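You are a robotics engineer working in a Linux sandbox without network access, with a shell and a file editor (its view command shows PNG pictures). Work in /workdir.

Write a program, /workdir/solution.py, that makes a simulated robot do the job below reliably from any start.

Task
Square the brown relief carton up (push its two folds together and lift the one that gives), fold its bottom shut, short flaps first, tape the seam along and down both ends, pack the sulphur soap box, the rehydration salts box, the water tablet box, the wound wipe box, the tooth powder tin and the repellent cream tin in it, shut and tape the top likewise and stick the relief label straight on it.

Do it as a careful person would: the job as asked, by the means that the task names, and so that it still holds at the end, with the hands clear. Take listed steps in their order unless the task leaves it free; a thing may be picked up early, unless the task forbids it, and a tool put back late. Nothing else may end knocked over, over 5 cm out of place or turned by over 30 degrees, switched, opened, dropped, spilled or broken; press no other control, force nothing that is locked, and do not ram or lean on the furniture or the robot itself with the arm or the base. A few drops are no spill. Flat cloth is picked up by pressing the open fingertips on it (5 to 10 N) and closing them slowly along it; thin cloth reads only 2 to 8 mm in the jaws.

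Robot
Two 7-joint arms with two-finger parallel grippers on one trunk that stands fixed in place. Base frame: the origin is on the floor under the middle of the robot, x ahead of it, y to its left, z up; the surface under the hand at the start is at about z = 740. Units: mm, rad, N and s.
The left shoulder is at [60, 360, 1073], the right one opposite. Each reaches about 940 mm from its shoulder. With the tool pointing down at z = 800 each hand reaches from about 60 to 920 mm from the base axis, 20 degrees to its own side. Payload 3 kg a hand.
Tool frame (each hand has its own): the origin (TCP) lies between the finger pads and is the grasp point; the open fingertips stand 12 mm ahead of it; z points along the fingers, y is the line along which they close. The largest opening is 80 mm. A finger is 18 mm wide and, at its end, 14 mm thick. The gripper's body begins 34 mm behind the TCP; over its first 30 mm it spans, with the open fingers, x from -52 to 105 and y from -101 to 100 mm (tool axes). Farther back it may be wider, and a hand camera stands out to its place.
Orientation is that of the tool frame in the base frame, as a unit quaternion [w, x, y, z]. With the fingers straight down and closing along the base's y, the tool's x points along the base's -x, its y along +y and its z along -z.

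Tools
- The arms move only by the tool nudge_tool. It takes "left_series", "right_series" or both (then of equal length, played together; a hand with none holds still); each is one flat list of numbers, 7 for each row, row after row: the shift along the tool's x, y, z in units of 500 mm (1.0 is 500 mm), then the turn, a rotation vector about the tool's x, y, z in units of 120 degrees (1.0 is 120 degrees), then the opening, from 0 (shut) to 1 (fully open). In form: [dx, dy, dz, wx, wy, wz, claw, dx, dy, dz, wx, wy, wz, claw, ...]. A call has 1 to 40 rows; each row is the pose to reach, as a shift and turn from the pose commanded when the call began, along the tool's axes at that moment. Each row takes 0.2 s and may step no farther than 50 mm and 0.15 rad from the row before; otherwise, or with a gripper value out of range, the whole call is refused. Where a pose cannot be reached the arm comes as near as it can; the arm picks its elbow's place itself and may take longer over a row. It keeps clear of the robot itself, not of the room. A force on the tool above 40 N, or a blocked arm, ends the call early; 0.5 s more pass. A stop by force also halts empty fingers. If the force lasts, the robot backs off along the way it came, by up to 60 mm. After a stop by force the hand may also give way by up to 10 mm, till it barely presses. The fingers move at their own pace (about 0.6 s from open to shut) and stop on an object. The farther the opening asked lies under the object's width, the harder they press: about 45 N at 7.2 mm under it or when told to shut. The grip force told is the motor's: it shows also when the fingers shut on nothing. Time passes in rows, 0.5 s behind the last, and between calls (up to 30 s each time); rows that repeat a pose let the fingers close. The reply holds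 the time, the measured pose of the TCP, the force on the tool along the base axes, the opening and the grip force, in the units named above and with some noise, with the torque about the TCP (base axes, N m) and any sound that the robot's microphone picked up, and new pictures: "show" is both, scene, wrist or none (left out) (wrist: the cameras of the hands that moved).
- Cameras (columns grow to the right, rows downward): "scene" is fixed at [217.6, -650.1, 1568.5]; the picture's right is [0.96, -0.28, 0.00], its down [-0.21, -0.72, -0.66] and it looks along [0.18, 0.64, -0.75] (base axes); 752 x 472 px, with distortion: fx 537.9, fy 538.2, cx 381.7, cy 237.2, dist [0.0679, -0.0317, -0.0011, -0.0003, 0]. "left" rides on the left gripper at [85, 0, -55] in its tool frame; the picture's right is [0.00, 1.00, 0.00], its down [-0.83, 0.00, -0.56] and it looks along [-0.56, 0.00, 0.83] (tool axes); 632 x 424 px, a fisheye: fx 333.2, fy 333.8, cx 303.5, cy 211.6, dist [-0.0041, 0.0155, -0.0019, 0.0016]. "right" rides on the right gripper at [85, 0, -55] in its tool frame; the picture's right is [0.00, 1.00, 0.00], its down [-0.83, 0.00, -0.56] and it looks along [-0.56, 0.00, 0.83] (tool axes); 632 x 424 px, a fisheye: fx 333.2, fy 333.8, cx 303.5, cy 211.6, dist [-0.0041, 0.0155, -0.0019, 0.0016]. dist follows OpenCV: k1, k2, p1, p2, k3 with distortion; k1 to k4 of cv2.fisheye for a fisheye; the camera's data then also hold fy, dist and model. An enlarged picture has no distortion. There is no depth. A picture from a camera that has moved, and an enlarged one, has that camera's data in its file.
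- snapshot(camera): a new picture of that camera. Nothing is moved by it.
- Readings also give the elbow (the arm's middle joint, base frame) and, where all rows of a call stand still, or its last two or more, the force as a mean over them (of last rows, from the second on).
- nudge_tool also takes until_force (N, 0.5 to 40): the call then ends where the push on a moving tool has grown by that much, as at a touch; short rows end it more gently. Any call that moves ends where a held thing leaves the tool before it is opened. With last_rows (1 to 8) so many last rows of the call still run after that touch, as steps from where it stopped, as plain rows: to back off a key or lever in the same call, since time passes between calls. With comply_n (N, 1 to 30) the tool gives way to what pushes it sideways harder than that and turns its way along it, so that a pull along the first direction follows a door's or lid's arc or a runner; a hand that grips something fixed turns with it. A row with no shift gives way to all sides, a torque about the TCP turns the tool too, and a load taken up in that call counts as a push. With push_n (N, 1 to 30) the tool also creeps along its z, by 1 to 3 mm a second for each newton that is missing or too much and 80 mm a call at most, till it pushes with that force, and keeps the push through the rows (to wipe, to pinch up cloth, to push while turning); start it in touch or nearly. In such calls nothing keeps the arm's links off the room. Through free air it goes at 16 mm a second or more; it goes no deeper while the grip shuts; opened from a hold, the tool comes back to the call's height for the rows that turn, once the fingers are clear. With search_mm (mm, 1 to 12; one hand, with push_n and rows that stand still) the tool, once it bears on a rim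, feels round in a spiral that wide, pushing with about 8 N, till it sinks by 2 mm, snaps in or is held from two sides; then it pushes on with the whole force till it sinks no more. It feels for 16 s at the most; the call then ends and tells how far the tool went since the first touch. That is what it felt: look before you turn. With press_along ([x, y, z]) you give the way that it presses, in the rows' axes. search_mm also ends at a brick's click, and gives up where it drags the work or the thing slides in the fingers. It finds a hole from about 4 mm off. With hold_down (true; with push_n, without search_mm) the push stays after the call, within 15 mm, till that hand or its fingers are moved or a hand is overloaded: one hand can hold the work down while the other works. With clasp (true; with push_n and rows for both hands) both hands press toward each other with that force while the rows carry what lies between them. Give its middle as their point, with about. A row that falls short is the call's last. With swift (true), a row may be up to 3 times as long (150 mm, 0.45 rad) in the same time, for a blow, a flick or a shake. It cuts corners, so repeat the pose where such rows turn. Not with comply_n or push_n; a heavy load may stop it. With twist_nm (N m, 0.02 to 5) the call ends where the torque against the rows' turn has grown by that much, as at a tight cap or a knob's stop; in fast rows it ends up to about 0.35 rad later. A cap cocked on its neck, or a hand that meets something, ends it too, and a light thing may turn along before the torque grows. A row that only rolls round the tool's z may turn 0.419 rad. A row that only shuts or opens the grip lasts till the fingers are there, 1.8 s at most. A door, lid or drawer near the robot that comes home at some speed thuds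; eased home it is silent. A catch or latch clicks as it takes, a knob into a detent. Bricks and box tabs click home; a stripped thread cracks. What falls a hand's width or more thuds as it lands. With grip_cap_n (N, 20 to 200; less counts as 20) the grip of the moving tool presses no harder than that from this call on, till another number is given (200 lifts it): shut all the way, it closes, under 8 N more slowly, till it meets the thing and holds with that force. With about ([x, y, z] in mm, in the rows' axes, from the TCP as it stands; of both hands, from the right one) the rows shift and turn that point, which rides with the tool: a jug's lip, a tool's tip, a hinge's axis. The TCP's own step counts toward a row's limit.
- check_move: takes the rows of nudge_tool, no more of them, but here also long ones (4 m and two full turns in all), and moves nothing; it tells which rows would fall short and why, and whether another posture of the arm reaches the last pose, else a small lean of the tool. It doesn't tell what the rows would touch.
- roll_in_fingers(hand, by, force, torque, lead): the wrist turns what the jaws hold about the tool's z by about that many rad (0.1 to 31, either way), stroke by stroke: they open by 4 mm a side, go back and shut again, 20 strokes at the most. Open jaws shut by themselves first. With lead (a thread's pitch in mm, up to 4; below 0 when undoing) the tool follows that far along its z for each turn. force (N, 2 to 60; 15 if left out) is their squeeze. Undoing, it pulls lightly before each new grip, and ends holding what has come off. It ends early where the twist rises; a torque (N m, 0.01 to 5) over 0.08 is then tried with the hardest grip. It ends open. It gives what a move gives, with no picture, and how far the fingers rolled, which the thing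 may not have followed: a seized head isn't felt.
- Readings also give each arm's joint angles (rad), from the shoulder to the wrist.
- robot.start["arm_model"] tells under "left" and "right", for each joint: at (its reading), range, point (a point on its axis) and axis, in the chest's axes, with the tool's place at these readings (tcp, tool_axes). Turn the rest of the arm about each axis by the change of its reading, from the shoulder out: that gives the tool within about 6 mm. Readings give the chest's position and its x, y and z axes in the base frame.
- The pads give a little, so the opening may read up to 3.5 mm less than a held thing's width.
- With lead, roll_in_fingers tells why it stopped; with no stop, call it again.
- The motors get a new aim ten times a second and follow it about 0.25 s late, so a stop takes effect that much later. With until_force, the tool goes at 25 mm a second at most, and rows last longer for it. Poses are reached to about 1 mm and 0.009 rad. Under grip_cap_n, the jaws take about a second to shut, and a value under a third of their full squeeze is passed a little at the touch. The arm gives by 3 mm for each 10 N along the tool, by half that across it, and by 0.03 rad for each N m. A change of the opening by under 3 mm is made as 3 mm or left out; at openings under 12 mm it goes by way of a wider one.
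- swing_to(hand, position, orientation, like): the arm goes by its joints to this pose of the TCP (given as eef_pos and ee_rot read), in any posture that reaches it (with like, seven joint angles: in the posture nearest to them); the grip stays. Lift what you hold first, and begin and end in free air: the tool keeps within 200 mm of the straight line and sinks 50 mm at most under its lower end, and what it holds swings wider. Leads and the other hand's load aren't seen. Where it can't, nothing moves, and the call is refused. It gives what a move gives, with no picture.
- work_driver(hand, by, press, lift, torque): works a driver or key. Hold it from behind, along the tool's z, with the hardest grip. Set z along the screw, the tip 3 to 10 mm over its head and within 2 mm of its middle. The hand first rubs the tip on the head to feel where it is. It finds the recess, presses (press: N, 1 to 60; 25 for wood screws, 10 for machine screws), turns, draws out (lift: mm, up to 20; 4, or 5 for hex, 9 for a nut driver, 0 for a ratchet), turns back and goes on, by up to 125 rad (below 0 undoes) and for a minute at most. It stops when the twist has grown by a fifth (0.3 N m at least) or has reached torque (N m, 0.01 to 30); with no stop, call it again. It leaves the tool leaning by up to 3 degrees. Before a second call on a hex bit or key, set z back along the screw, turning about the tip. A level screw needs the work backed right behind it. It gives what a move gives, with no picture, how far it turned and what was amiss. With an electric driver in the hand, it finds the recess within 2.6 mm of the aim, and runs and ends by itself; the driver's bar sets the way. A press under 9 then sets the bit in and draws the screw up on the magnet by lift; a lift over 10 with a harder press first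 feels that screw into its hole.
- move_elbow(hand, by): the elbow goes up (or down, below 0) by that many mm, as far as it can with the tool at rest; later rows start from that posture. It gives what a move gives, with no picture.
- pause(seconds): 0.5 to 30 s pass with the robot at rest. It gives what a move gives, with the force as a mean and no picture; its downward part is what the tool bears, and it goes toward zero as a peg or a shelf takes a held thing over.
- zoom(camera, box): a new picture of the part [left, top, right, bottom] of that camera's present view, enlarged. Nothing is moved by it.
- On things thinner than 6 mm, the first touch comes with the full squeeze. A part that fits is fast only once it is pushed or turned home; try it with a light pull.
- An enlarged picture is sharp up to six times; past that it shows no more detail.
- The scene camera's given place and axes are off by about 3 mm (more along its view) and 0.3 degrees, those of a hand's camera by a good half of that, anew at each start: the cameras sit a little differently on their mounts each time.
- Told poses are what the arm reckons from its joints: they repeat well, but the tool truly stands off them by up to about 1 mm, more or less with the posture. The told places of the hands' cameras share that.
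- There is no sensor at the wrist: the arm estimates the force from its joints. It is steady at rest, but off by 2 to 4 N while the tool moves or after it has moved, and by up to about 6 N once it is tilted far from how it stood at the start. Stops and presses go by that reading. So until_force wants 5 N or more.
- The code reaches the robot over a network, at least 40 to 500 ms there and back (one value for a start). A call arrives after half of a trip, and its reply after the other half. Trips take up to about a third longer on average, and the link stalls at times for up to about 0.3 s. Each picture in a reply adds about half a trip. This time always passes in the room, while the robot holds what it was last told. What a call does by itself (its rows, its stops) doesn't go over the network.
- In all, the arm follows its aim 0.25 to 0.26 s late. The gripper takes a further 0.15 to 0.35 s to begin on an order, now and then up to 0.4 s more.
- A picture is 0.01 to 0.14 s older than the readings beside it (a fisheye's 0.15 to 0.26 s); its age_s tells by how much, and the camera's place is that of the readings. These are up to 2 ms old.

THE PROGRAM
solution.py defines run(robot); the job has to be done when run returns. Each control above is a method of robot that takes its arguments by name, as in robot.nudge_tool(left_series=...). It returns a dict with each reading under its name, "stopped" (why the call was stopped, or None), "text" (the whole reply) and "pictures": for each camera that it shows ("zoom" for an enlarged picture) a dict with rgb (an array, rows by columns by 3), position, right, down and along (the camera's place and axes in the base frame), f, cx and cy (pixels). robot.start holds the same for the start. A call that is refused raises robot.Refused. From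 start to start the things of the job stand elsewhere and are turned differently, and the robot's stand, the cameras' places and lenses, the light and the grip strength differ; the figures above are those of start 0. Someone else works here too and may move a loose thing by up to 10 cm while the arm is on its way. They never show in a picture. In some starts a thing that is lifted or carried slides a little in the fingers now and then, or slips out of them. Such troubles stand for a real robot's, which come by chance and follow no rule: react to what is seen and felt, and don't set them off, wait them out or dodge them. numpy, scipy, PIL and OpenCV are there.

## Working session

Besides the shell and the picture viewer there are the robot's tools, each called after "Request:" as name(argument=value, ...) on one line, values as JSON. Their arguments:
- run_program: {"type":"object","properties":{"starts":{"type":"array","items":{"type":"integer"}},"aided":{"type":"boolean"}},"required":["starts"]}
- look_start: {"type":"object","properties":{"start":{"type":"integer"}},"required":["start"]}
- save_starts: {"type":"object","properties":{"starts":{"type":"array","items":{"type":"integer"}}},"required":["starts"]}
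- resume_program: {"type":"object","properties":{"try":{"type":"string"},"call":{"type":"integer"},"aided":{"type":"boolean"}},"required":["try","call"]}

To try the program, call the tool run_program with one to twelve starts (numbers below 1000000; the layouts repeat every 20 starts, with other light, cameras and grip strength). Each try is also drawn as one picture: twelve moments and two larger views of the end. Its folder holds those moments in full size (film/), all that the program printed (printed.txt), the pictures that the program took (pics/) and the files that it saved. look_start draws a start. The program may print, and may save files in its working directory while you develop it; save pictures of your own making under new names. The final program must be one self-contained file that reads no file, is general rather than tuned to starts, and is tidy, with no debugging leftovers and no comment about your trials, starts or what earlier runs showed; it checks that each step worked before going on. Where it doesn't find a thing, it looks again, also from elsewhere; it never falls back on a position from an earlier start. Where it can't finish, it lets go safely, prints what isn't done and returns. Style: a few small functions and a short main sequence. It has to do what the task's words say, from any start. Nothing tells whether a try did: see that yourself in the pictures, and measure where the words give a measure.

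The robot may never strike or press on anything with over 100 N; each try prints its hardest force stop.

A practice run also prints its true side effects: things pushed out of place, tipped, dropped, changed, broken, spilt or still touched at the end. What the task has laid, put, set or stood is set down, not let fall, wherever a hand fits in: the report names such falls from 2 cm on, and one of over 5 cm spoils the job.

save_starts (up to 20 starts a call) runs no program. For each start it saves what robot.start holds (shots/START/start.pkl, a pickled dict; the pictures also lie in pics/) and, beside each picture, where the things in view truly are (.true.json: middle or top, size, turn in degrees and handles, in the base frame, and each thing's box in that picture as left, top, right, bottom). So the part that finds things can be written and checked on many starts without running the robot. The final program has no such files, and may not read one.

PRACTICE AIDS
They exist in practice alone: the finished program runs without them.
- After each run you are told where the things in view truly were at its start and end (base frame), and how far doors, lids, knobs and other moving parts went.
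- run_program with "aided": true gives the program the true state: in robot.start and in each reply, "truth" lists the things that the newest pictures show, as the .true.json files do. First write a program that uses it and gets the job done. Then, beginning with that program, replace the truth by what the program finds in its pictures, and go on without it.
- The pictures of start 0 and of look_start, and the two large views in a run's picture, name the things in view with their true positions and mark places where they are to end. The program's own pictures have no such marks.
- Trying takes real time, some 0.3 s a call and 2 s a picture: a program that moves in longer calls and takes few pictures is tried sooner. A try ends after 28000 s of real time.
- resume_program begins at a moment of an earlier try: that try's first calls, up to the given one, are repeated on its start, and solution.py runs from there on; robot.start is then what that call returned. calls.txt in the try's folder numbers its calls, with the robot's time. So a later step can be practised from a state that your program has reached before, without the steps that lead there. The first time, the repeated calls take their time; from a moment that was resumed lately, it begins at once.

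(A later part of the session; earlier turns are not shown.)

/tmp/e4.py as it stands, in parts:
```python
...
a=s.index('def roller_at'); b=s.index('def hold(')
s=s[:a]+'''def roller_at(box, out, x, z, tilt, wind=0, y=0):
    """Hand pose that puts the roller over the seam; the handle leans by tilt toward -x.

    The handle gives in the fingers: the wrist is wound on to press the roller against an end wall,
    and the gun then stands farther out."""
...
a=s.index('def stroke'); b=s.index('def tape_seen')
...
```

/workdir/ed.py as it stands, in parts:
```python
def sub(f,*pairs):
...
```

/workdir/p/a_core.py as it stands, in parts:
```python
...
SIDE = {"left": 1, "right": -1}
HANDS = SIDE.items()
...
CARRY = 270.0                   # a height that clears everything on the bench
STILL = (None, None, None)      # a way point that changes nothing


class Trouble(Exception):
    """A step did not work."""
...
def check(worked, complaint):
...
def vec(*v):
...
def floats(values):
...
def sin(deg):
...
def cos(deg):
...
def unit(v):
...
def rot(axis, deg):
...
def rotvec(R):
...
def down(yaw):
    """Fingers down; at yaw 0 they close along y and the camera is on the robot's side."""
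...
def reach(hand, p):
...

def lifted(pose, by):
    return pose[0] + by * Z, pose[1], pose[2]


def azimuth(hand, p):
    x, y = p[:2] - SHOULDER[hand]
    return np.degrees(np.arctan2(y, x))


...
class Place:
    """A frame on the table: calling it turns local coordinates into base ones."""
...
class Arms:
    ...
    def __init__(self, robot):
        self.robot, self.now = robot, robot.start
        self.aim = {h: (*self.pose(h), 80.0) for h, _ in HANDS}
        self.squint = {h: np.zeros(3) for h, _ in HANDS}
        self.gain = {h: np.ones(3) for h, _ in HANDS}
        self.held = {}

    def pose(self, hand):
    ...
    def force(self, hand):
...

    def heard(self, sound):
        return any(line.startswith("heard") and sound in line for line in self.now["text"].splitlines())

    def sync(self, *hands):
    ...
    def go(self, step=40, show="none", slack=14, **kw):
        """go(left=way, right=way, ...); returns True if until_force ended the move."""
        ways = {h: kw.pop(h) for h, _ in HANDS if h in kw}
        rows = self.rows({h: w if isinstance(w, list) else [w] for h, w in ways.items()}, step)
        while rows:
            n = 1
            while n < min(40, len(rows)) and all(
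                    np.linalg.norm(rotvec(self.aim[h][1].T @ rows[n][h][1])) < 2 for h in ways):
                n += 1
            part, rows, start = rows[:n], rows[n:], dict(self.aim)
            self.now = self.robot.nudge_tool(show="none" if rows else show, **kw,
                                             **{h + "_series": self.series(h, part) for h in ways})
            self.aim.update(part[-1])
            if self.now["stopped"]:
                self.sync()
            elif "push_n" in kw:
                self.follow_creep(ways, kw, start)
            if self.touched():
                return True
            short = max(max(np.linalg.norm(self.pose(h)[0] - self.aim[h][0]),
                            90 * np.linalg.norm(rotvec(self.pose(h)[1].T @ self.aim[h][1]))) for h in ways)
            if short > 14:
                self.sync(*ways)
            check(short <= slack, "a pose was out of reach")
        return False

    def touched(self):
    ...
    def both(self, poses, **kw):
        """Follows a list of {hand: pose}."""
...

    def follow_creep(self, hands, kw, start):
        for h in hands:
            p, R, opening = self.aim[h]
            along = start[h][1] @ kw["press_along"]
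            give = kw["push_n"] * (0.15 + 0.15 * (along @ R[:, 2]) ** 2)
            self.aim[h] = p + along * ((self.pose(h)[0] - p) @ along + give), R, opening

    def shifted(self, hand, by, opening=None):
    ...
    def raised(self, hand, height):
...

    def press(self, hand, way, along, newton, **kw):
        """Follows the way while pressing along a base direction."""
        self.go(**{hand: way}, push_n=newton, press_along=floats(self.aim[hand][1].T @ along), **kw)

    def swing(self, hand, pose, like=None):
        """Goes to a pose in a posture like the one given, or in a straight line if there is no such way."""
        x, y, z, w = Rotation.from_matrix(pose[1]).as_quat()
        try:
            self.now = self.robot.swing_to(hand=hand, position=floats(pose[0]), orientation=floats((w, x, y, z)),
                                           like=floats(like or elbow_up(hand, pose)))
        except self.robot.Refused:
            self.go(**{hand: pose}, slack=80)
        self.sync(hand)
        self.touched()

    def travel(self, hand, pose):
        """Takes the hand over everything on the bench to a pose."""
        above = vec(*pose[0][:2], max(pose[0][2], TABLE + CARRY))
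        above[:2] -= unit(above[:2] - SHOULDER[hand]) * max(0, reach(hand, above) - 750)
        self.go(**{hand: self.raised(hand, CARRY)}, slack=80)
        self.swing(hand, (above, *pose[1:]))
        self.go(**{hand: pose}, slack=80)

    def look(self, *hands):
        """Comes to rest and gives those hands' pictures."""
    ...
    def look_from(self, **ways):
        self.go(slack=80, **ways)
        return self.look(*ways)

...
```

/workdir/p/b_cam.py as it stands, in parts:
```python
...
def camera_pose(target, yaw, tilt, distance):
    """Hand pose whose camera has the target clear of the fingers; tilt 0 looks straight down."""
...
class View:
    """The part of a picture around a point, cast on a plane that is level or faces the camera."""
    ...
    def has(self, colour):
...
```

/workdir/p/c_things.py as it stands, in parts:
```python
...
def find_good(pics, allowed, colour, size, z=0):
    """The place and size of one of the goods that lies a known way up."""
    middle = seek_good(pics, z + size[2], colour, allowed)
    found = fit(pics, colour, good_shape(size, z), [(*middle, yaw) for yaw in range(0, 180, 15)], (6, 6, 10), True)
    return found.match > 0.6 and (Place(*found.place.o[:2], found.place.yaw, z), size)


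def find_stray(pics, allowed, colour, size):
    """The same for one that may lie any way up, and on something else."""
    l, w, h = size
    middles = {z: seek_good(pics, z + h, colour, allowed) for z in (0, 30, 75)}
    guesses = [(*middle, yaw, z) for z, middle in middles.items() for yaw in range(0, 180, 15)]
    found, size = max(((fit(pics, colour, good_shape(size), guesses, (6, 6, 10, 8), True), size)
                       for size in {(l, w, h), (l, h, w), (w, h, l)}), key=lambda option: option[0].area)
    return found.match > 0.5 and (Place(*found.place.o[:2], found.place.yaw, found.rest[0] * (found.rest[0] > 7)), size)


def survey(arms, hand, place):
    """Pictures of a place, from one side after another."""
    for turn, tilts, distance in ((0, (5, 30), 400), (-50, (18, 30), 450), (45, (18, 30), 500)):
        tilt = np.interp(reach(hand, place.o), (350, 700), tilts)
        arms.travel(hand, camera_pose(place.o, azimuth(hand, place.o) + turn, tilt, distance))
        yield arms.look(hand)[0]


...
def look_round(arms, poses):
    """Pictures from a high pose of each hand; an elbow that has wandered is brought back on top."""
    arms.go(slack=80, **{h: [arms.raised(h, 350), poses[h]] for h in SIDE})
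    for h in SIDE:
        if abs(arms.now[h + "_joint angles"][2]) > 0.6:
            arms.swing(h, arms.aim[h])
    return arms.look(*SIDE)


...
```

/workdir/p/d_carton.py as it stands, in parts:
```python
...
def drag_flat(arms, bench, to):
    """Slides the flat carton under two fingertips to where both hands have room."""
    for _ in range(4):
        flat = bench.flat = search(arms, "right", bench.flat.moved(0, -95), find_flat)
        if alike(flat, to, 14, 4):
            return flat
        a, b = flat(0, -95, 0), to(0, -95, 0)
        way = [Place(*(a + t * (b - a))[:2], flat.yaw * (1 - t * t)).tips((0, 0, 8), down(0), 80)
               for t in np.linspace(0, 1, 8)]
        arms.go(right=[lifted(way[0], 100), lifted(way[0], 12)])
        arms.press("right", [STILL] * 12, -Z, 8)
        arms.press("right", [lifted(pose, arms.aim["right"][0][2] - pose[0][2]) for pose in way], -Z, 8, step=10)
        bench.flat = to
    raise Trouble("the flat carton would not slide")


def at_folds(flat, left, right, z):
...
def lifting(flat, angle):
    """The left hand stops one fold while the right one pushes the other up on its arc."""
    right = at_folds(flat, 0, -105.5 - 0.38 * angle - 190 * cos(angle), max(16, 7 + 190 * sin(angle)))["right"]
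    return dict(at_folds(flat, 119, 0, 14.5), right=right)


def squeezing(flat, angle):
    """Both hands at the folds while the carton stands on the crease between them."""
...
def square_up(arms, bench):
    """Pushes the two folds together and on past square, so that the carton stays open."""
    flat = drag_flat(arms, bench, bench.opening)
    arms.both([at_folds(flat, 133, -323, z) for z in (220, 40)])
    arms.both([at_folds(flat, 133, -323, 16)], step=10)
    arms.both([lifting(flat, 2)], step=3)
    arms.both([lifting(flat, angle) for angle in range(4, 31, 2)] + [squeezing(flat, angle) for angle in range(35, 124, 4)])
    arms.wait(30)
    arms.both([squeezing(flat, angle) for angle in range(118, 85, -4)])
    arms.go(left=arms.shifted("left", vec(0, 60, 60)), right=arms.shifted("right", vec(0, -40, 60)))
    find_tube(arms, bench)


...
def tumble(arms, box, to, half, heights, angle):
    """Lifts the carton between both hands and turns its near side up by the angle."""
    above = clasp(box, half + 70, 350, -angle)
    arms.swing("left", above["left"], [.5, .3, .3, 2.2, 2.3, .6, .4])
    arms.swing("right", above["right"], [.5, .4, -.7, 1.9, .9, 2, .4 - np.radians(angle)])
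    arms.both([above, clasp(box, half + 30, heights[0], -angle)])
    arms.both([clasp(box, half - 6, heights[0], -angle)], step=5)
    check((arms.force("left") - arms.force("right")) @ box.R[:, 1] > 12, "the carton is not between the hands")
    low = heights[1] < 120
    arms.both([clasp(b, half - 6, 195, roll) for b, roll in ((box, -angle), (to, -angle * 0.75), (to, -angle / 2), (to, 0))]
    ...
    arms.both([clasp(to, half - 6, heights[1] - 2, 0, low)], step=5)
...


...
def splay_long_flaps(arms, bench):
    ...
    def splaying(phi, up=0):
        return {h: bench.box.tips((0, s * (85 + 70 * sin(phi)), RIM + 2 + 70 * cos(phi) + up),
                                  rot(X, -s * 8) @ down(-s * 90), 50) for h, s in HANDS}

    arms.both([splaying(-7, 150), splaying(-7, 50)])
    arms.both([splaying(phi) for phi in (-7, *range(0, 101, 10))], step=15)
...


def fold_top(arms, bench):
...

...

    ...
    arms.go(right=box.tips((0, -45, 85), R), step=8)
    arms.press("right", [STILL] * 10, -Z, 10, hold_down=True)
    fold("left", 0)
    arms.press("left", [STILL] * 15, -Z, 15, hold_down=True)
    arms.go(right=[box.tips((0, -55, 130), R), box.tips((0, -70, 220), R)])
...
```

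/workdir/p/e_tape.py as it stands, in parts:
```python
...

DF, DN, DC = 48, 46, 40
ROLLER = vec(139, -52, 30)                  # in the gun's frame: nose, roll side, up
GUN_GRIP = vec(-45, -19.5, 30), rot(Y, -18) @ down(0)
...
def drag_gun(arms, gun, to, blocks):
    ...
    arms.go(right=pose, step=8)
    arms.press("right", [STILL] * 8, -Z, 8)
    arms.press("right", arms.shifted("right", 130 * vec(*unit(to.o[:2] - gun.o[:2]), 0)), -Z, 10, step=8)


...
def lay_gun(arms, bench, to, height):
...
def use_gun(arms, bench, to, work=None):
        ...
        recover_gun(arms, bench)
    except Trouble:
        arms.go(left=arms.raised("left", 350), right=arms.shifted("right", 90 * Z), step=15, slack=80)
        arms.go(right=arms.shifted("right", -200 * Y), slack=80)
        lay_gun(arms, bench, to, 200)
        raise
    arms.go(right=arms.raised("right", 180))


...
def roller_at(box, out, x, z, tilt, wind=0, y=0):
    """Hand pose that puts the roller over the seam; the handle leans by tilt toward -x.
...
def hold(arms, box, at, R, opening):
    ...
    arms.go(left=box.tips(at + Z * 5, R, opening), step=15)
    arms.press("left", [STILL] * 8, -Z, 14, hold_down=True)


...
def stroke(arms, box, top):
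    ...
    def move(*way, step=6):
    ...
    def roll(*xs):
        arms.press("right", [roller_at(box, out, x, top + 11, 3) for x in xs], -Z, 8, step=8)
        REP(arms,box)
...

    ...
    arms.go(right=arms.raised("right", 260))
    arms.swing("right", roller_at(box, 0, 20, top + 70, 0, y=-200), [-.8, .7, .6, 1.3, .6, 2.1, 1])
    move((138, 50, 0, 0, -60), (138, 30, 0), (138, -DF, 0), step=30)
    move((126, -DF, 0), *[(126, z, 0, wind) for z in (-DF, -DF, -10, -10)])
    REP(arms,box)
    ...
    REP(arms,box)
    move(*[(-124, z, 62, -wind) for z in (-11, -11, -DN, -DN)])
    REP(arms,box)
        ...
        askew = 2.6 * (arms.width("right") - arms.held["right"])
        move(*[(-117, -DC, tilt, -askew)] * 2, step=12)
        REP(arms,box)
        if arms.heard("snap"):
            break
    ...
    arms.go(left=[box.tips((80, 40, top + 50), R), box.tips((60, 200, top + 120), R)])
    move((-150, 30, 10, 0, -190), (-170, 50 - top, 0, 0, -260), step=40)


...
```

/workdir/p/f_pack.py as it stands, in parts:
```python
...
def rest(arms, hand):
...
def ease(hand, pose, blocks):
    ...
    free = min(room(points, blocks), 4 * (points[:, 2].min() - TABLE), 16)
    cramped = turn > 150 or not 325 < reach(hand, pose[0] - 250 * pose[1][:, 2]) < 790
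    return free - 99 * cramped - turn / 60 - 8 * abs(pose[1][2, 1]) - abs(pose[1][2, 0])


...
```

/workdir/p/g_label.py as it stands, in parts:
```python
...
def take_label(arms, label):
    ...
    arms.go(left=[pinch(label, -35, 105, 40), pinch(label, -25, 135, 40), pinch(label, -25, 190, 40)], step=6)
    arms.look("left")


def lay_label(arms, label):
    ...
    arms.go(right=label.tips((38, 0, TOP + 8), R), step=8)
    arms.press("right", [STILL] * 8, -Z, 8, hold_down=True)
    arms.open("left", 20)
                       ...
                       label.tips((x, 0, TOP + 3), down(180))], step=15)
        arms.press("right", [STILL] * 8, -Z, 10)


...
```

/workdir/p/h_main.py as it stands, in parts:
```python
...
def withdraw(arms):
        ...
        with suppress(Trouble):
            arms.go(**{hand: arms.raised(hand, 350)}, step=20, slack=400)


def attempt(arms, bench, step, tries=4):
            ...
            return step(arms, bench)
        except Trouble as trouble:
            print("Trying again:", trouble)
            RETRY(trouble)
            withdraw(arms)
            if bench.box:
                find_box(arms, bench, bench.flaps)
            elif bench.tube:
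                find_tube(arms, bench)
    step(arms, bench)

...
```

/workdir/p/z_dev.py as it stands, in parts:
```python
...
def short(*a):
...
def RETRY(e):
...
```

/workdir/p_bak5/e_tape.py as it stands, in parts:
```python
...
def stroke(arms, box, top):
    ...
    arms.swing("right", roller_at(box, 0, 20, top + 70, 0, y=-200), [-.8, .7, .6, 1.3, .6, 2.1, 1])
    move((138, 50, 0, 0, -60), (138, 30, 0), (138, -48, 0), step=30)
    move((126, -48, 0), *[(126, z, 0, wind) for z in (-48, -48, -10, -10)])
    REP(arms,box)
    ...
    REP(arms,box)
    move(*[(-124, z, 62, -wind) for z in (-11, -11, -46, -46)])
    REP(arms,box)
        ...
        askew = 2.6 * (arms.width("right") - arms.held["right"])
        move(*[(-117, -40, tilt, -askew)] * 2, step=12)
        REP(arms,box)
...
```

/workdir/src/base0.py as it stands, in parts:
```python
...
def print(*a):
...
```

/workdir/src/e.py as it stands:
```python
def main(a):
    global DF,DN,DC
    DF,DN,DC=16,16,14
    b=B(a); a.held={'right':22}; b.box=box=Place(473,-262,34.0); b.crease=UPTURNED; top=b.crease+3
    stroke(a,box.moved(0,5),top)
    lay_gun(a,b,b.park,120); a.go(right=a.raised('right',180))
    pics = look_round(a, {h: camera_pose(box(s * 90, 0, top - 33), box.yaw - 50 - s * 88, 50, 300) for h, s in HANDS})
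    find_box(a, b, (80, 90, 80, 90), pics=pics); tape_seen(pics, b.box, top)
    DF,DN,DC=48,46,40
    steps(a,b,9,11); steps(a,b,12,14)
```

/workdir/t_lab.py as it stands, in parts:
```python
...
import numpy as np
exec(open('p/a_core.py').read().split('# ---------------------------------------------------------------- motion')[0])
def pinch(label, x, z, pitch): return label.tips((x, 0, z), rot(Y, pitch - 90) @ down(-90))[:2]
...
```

```bash
cd /workdir && rm -rf p_bak6 && cp -r p p_bak6 && cat > e1.py <<'EOF'
from ed import sub
sub('p/a_core.py',
'STILL = (None, None, None)      # a way point that changes nothing\n','STILL = (None, None, None)      # a way point that changes nothing\nANY = np.inf                    # slack for a move that need not arrive\n',
'''def lifted(pose, by):
    return pose[0] + by * Z, pose[1], pose[2]
''','''def lifted(pose, by):
    return pose[0] + by * Z, pose[1], pose[2]


def gap(a, b):
    """How far two poses are apart, in mm."""
    return max(np.linalg.norm(a[0] - b[0]), 90 * np.linalg.norm(rotvec(a[1].T @ b[1])))
''',
'        self.held = {}\n','        self.held, self.pressing = {}, {}\n',
'''    def heard(self, sound):
        return any(line.startswith("heard") and sound in line for line in self.now["text"].splitlines())
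''','''    def last_heard(self, sound):
        return any(line.startswith("heard") and line.endswith(sound) for line in self.now["text"].splitlines())
''',
'''        rows = self.rows({h: w if isinstance(w, list) else [w] for h, w in ways.items()}, step)
        while rows:
''','''        self.follow_creep({h: self.pressing.pop(h) for h in ways if h in self.pressing})
        rows = self.rows({h: w if isinstance(w, list) else [w] for h, w in ways.items()}, step)
        goal = rows[-1]
        while rows:
''',
'''            part, rows, start = rows[:n], rows[n:], dict(self.aim)
''','''            part, rows = rows[:n], rows[n:]
''',
'''                self.follow_creep(ways, kw, start)
''','''                self.follow_creep(dict.fromkeys(ways, kw["push_n"]))
''',
'''            short = max(max(np.linalg.norm(self.pose(h)[0] - self.aim[h][0]),
                            90 * np.linalg.norm(rotvec(self.pose(h)[1].T @ self.aim[h][1]))) for h in ways)
            if short > 14:
                self.sync(*ways)
            check(short <= slack, "a pose was out of reach")
        return False
''','''            if any(gap(self.pose(h), self.aim[h]) > 14 for h in ways):
                self.sync(*ways)
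                check(all(gap(self.pose(h), goal[h]) <= slack for h in ways), "a pose was out of reach")
                break
        return False
''',
'''    def follow_creep(self, hands, kw, start):
        for h in hands:
            p, R, opening = self.aim[h]
            along = start[h][1] @ kw["press_along"]
            give = kw["push_n"] * (0.15 + 0.15 * (along @ R[:, 2]) ** 2)
            self.aim[h] = p + along * ((self.pose(h)[0] - p) @ along + give), R, opening
''','''    def follow_creep(self, newtons):
        """A pressing hand finds its own height; its aim lies lower by as much as the arm gives."""
        for h, newton in newtons.items():
            p, R, opening = self.aim[h]
            self.aim[h] = vec(*p[:2], self.pose(h)[0][2] - 0.15 * newton * (1 + R[2, 2] ** 2)), R, opening
''',
'''    def press(self, hand, way, along, newton, **kw):
        """Follows the way while pressing along a base direction."""
        self.go(**{hand: way}, push_n=newton, press_along=floats(self.aim[hand][1].T @ along), **kw)
''','''    def press(self, hand, newton, way=(STILL,) * 8, **kw):
        """Follows the way while pressing down."""
        self.go(**{hand: list(way)}, push_n=newton, press_along=floats(-self.aim[hand][1][2]), **kw)

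    def hold_down(self, hand, newton, rows=8):
        self.press(hand, newton, [STILL] * rows, hold_down=True)
        self.pressing[hand] = newton
''',
'''            self.go(**{hand: pose}, slack=80)
        self.sync(hand)''','''            self.go(**{hand: pose}, slack=ANY)
        self.sync(hand)''',
'''        self.go(**{hand: self.raised(hand, CARRY)}, slack=80)
        self.swing(hand, (above, *pose[1:]))
        self.go(**{hand: pose}, slack=80)
''','''        self.go(**{hand: self.raised(hand, CARRY)}, slack=80)
        self.swing(hand, (above, *pose[1:]))
        self.go(**{hand: pose}, slack=slack)
''',
'def travel(self, hand, pose):','def travel(self, hand, pose, slack=80):',
'''        self.go(slack=80, **ways)
        return self.look(*ways)''','''        self.go(slack=ANY, **ways)
        return self.look(*ways)''')
sub('p/c_things.py',
'return found.match > 0.6 and (Place(*found.place.o[:2], found.place.yaw, z), size)','return found.match > 0.38 and (Place(*found.place.o[:2], found.place.yaw, z), size)',
'return found.match > 0.5 and (Place(*found.place.o[:2], found.place.yaw, found.rest[0]','return found.match > 0.38 and (Place(*found.place.o[:2], found.place.yaw, found.rest[0]',
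'arms.travel(hand, camera_pose(place.o, azimuth(hand, place.o) + turn, tilt, distance))','arms.travel(hand, camera_pose(place.o, azimuth(hand, place.o) + turn, tilt, distance), ANY)',
'''    """Pictures from a high pose of each hand; an elbow that has wandered is brought back on top."""
    arms.go(slack=80, **{h: [arms.raised(h, 350), poses[h]] for h in SIDE})
    for h in SIDE:
        if abs(arms.now[h + "_joint angles"][2]) > 0.6:
            arms.swing(h, arms.aim[h])
''','''    """Pictures from a high pose of each hand; an arm that has tied itself up gets its elbow back on top."""
    arms.go(slack=ANY, **{h: [arms.raised(h, 350), poses[h]] for h in SIDE})
    for h in SIDE:
        if abs(arms.now[h + "_joint angles"][2]) > 0.6 or gap(arms.aim[h], poses[h]) > 14:
            arms.travel(h, poses[h], ANY)
''')
sub('p/d_carton.py',
'arms.press("right", [STILL] * 12, -Z, 8)','arms.press("right", 8, [STILL] * 12)',
'arms.press("right", [lifted(pose, arms.aim["right"][0][2] - pose[0][2]) for pose in way], -Z, 8, step=10)','arms.press("right", 8, [lifted(pose, arms.aim["right"][0][2] - pose[0][2]) for pose in way], step=10)',
'''    right = at_folds(flat, 0, -105.5 - 0.38 * angle - 190 * cos(angle), max(16, 7 + 190 * sin(angle)))["right"]
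    return dict(at_folds(flat, 119, 0, 14.5), right=right)
''','''    nip = np.interp(angle, (10, 20), (3.3, 0))
    right = at_folds(flat, 0, nip - 105.5 - 0.38 * angle - 190 * cos(angle), max(16, 7 + 190 * sin(angle)))["right"]
    return dict(at_folds(flat, 119 - nip, 0, 14.5), right=right)


def squeeze(arms, place):
    """The force with which the hands press toward each other along a place's y."""
    return (arms.force("left") - arms.force("right")) @ place.R[:, 1] / 2
''',
'''    arms.both([lifting(flat, angle) for angle in range(4, 31, 2)] + [squeezing(flat, angle) for angle in range(35, 124, 4)])
''','''    arms.both([lifting(flat, angle) for angle in range(4, 31, 2)])
    if squeeze(arms, flat) > 14:
        arms.both([lifting(flat, angle) for angle in range(28, 1, -2)] + [at_folds(flat, 133, -323, 16)])
        raise Trouble("the fold did not give")
    arms.both([squeezing(flat, angle) for angle in range(35, 124, 4)])
''',
'check((arms.force("left") - arms.force("right")) @ box.R[:, 1] > 12, ','check(squeeze(arms, box) > 6, ',
'''                                  rot(X, -s * 8) @ down(-s * 90), 50) for h, s in HANDS}''','''                                  rot(X, -s * np.interp(phi, (0, 60), (14, 8))) @ down(-s * 90), 50) for h, s in HANDS}''',
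'arms.both([splaying(-7, 150), splaying(-7, 50)])','arms.both([splaying(10, 150), splaying(-7, 50)])',
'arms.press("right", [STILL] * 10, -Z, 10, hold_down=True)','arms.hold_down("right", 10, 10)',
'arms.press("left", [STILL] * 15, -Z, 15, hold_down=True)','arms.hold_down("left", 15, 15)')
sub('p/e_tape.py',
'DF, DN, DC = 48, 46, 40\n','',
'arms.press("right", [STILL] * 8, -Z, 8)\n','arms.press("right", 8)\n',
'arms.press("right", arms.shifted("right", 130 * vec(*unit(to.o[:2] - gun.o[:2]), 0)), -Z, 10, step=8)','arms.press("right", 10, [arms.shifted("right", 130 * vec(*unit(to.o[:2] - gun.o[:2]), 0))], step=8)',
'arms.press("left", [STILL] * 8, -Z, 14, hold_down=True)','arms.hold_down("left", 14)',
'arms.press("right", [roller_at(box, out, x, top + 11, 3) for x in xs], -Z, 8, step=8)','arms.press("right", 8, [roller_at(box, out, x, top + 11, 3) for x in xs], step=8)',
'''    except Trouble:
        arms.go(left=arms.raised("left", 350), right=arms.shifted("right", 90 * Z), step=15, slack=80)
        arms.go(right=arms.shifted("right", -200 * Y), slack=80)
        lay_gun(arms, bench, to, 200)
        raise
''','''    except Trouble as trouble:
        print("The work with the tape gun was broken off:", trouble)
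        RETRY(trouble)
        arms.go(left=arms.raised("left", 350), slack=ANY)
        for shift in (vec(-20, -20, 90), vec(-20, -180, 0)):
            arms.go(right=arms.shifted("right", shift), step=20, slack=ANY)
        lay_gun(arms, bench, to, 200)
''',
'roller_at(box, 0, 20, top + 70, 0, y=-200)','roller_at(box, 0, -30, top + 70, 0, y=-190)',
'(138, -DF, 0), step=30)','(138, -48, 0), step=30)','move((126, -DF, 0), *[(126, z, 0, wind) for z in (-DF, -DF, -10, -10)])','move((126, -48, 0), *[(126, z, 0, wind) for z in (-48, -48, -10, -10)])',
'(-11, -11, -DN, -DN)','(-11, -11, -46, -46)','(-117, -DC, tilt, -askew)','(-117, -40, tilt, -askew)',
'if arms.heard("snap"):','if tilt < 45 and arms.last_heard("snap"):',
'(-170, 50 - top, 0, 0, -260)','(-170, 90 - top, 0, 0, -260)')
sub('p/f_pack.py',
'''    cramped = turn > 150 or not 325 < reach(hand, pose[0] - 250 * pose[1][:, 2]) < 790
''','''    wrist = pose[0] - 250 * pose[1][:, 2]
    cramped = turn > 150 or not 325 < reach(hand, wrist) < 790 or min(reach(h, wrist) for h in SIDE) < 190
''')
sub('p/g_label.py',
'''    arms.look("left")
''','''    feeder = View(arms.look("left")[0], label(15, 0, 75), 25, 50, level=True)
    short('  feeder', feeder.has("white").mean(), feeder.seen.mean(), np.median(feeder.val))
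    check(feeder.has("white").mean() < 0.4, "the label stayed on its feeder")
''',
'arms.press("right", [STILL] * 8, -Z, 8, hold_down=True)','arms.hold_down("right", 8)',
'arms.press("right", [STILL] * 8, -Z, 10)','arms.press("right", 10)')
sub('p/h_main.py','step=20, slack=400)','step=20, slack=ANY)')
EOF
python3 e1.py && grep -n "press(" p/*.py && cp src/full.py src/e.py && ./mk.sh 0 && cat t_match.py | head -30; grep -h "fit@.*relief label" runs/11[23]*/short.txt | cut -c1-90 | awk '{print $1,$4,$5,$7}' | head -60 | column -c 200
```

```text
p/a_core.py:241:    def press(self, hand, newton, way=(STILL,) * 8, **kw):
p/a_core.py:246:        self.press(hand, newton, [STILL] * rows, hold_down=True)
p/d_carton.py:13:        arms.press("right", 8, [STILL] * 12)
p/d_carton.py:14:        arms.press("right", 8, [lifted(pose, arms.aim["right"][0][2] - pose[0][2]) for pose in way], step=10)
p/e_tape.py:41:    arms.press("right", 8)
p/e_tape.py:42:    arms.press("right", 10, [arms.shifted("right", 130 * vec(*unit(to.o[:2] - gun.o[:2]), 0))], step=8)
p/e_tape.py:156:        arms.press("right", 8, [roller_at(box, out, x, top + 11, 3) for x in xs], step=8)
p/g_label.py:55:        arms.press("right", 10)
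p/h_main.py:28:        with suppress(Trouble):
p/h_main.py:32:        with suppress(Trouble):
import glob,re,numpy as np,collections
rows=collections.defaultdict(list)
for f in sorted(glob.glob('runs/*/short.txt')):
    if int(f[5:8])<90: continue
    for l in open(f):
        m=re.match(r'\s+fit@(\d+) (soap|salts|water|wipe|tooth|repellent|gun|relief label) \((-?\d+),(-?\d+),(-?[\d.]+)\) (\[.*?\])? (\d\.\d\d) ?(-?\d+)? ?\| ?(\[(-?\d+),(-?\d+),(\d+)\])?',l)
        if not m: continue
        err=np.hypot(int(m[3])-int(m[10]),int(m[4])-int(m[11])) if m[9] else -1
        rows[m[2]+('*' if m[6] else '')].append((float(m[7]),round(err),f[5:-10],m[1]))
for k,v in rows.items():
    good=sorted(x for x in v if 0<=x[1]<12); bad=sorted((x for x in v if x[1]>=12),reverse=True); un=sorted(x for x in v if x[1]<0)
    print(k,len(v),'good lowest',[x[0] for x in good[:8]],'\n    bad highest',bad[:4],'\n    unknown',[x[0] for x in un[:30]])bash: column: command not found
```

```bash
cd /workdir && python3 t_match.py | cut -c1-260; grep -H "fit@.*relief label" runs/11[23]*/short.txt | sed 's/runs.//;s/.short.txt//' | cut -c1-100 | head -50
```

```text
gun 348 good lowest [0.85, 0.85, 0.86, 0.86, 0.86, 0.86, 0.86, 0.86] 
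    bad highest [(0.42, 39, '100_start5', '71'), (0.41, 32, '100_start5', '67'), (0.36, 36, '100_start5', '75')] 
    unknown [0.0, 0.0, 0.0, 0.0, 0.0, 0.0, 0.0, 0.0, 0.0, 0.21, 0.23, 0.24, 0.27, 0.32, 0.36, 0.38, 0.42, 0.43, 0.43, 0.45, 0.5, 0.53, 0.57, 0.57, 0.57, 0.93, 0.93, 0.93, 0.94, 0.94]
relief label 81 good lowest [0.09, 0.26, 0.27, 0.41, 0.47, 0.48, 0.51, 0.51] 
    bad highest [(0.42, 25, '112_start5', '491'), (0.0, 1483, '113_start16', '16'), (0.0, 238, '113_start19', '16'), (0.0, 27, '113_start16', '389')] 
    unknown []
soap 100 good lowest [0.69, 0.69, 0.69, 0.78, 0.78, 0.78, 0.79, 0.87] 
    bad highest [] 
    unknown []
water 88 good lowest [0.25, 0.36, 0.43, 0.43, 0.44, 0.53, 0.54, 0.55] 
    bad highest [] 
    unknown []
salts 105 good lowest [0.41, 0.48, 0.5, 0.5, 0.5, 0.5, 0.51, 0.54] 
    bad highest [] 
    unknown []
wipe 97 good lowest [0.58, 0.72, 0.72, 0.75, 0.76, 0.77, 0.78, 0.78] 
    bad highest [] 
    unknown []
tooth 84 good lowest [0.8, 0.8, 0.8, 0.81, 0.83, 0.83, 0.84, 0.84] 
    bad highest [] 
    unknown []
repellent 76 good lowest [0.82, 0.83, 0.83, 0.84, 0.84, 0.84, 0.84, 0.84] 
    bad highest [] 
    unknown []
wipe* 9 good lowest [0.88, 0.88, 0.91, 0.92, 0.95, 0.97] 
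    bad highest [] 
    unknown [0.91, 0.92, 0.93]
tooth* 4 good lowest [0.92, 0.93, 0.94, 0.95] 
    bad highest [] 
    unknown []
soap* 15 good lowest [0.87, 0.91, 0.92, 0.93, 0.93, 0.94, 0.95, 0.95] 
    bad highest [(0.94, 13, '112_start10', '212'), (0.93, 12, '097_start7', '163'), (0.92, 13, '112_start6', '246')] 
    unknown []
repellent* 4 good lowest [0.88, 0.91, 0.91, 0.92] 
    bad highest [] 
    unknown []
112_start10:  fit@8 relief label (584,11,7.6)  0.76 | [586,12,815] y-82 t0
112_start10:  fit@371 relief label (586,11,7.6)  0.71 | [586,12,815] y-82 t0
112_start10:  fit@398 relief label (511,-194,-21.8)  0.89 | [511,-195,835] y-112 t0
112_start11:  fit@8 relief label (515,66,-0.0)  0.68 | [516,66,815] y-90 t0
112_start11:  fit@358 relief label (517,66,0.9)  0.51 | [516,66,815] y-90 t0
112_start11:  fit@362 relief label (516,66,-0.1)  0.76 | [516,66,815] y-90 t0
112_start11:  fit@389 relief label (503,-227,-24.1)  0.85 | [503,-228,835] y-115 t0
112_start12:  fit@8 relief label (508,58,1.9)  0.91 | [508,59,815] y-88 t0
112_start12:  fit@352 relief label (509,58,1.6)  0.71 | [508,59,815] y-88 t0
112_start12:  fit@379 relief label (476,-207,-23.3)  0.93 | [477,-208,835] y-114 t0
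112_start3:  fit@8 relief label (516,115,0.0)  0.86 | [516,116,815] y-90 t0
112_start3:  fit@348 relief label (516,115,0.0)  0.71 | [516,116,815] y-90 t0
112_start3:  fit@375 relief label (504,-180,-23.7)  0.88 | [504,-180,835] y-114 t0
112_start5:  fit@8 relief label (683,171,3.6)  0.68 | [682,171,815] y-87 t0
112_start5:  fit@491 relief label (707,171,6.1)  0.42 | [682,171,815] y-87 t0
112_start5:  fit@495 relief label (684,170,3.6)  0.47 | [682,171,815] y-87 t0
112_start5:  fit@499 relief label (683,170,3.4)  0.67 | [682,171,815] y-87 t0
112_start5:  fit@526 relief label (551,-93,-23.5)  0.84 | [550,-93,835] y-114 t0
112_start6:  fit@8 relief label (638,8,-13.8)  0.84 | [639,7,815] y-103 t0
112_start6:  fit@448 relief label (639,7,-13.8)  0.75 | [639,7,815] y-103 t0
112_start6:  fit@475 relief label (475,-229,-23.1)  0.92 | [475,-230,835] y-113 t0
112_start7:  fit@8 relief label (516,115,-0.2)  0.81 | [516,116,815] y-90 t0
112_start7:  fit@359 relief label (518,115,0.1)  0.61 | [516,116,815] y-90 t0
112_start7:  fit@386 relief label (520,-189,-23.1)  0.86 | [520,-189,835] y-113 t0
112_start8:  fit@8 relief label (517,-36,-0.2)  0.84 | [516,-34,815] y-90 t0
112_start8:  fit@413 relief label (517,-33,0.1)  0.77 | [516,-34,815] y-90 t0
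112_start8:  fit@440 relief label (476,-255,-25.0)  0.91 | [475,-257,835] y-115 t0
113_start13:  fit@8 relief label (628,100,9.2)  0.77 | [628,98,815] y-81 t0
113_start14:  fit@8 relief label (634,171,15.0)  0.79 | [634,172,815] y-75 t0
113_start14:  fit@368 relief label (634,171,15.0)  0.74 | [634,172,815] y-75 t0
113_start15:  fit@12 relief label (627,-38,0.2)  0.85 | [626,-37,815] y-90 t0
113_start16:  fit@8 relief label (668,115,0.1)  0.27 | [666,116,815] y-90 t0
113_start16:  fit@12 relief label (669,115,0.6)  0.09 | [666,116,815] y-90 t0
113_start16:  fit@16 relief label (-250,-1050,-40.0)  0.00 | [666,116,815] y-90 t0
113_start16:  fit@20 relief label (667,116,0.5)  0.70 | [666,116,815] y-90 t0
113_start16:  fit@385 relief label (670,115,1.6)  0.48 | [666,116,815] y-90 t0
113_start16:  fit@389 relief label (692,108,-1.3)  0.00 | [666,116,815] y-90 t0
113_start16:  fit@393 relief label (667,116,0.2)  0.77 | [666,116,815] y-90 t0
113_start16:  fit@420 relief label (538,-173,-23.3)  0.60 | [537,-171,835] y-114 t0
113_start17:  fit@8 relief label (515,17,0.0)  0.80 | [516,16,815] y-90 t0
113_start18:  fit@8 relief label (715,16,0.2)  0.73 | [716,16,815] y-90 t0
113_start19:  fit@8 relief label (746,9,-10.1)  0.41 | [744,12,815] y-100 t0
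113_start19:  fit@12 relief label (747,13,-8.7)  0.51 | [744,12,815] y-100 t0
113_start19:  fit@16 relief label (711,-224,50.7)  0.00 | [744,12,815] y-100 t0
113_start19:  fit@20 relief label (745,13,-9.0)  0.65 | [744,12,815] y-100 t0
```

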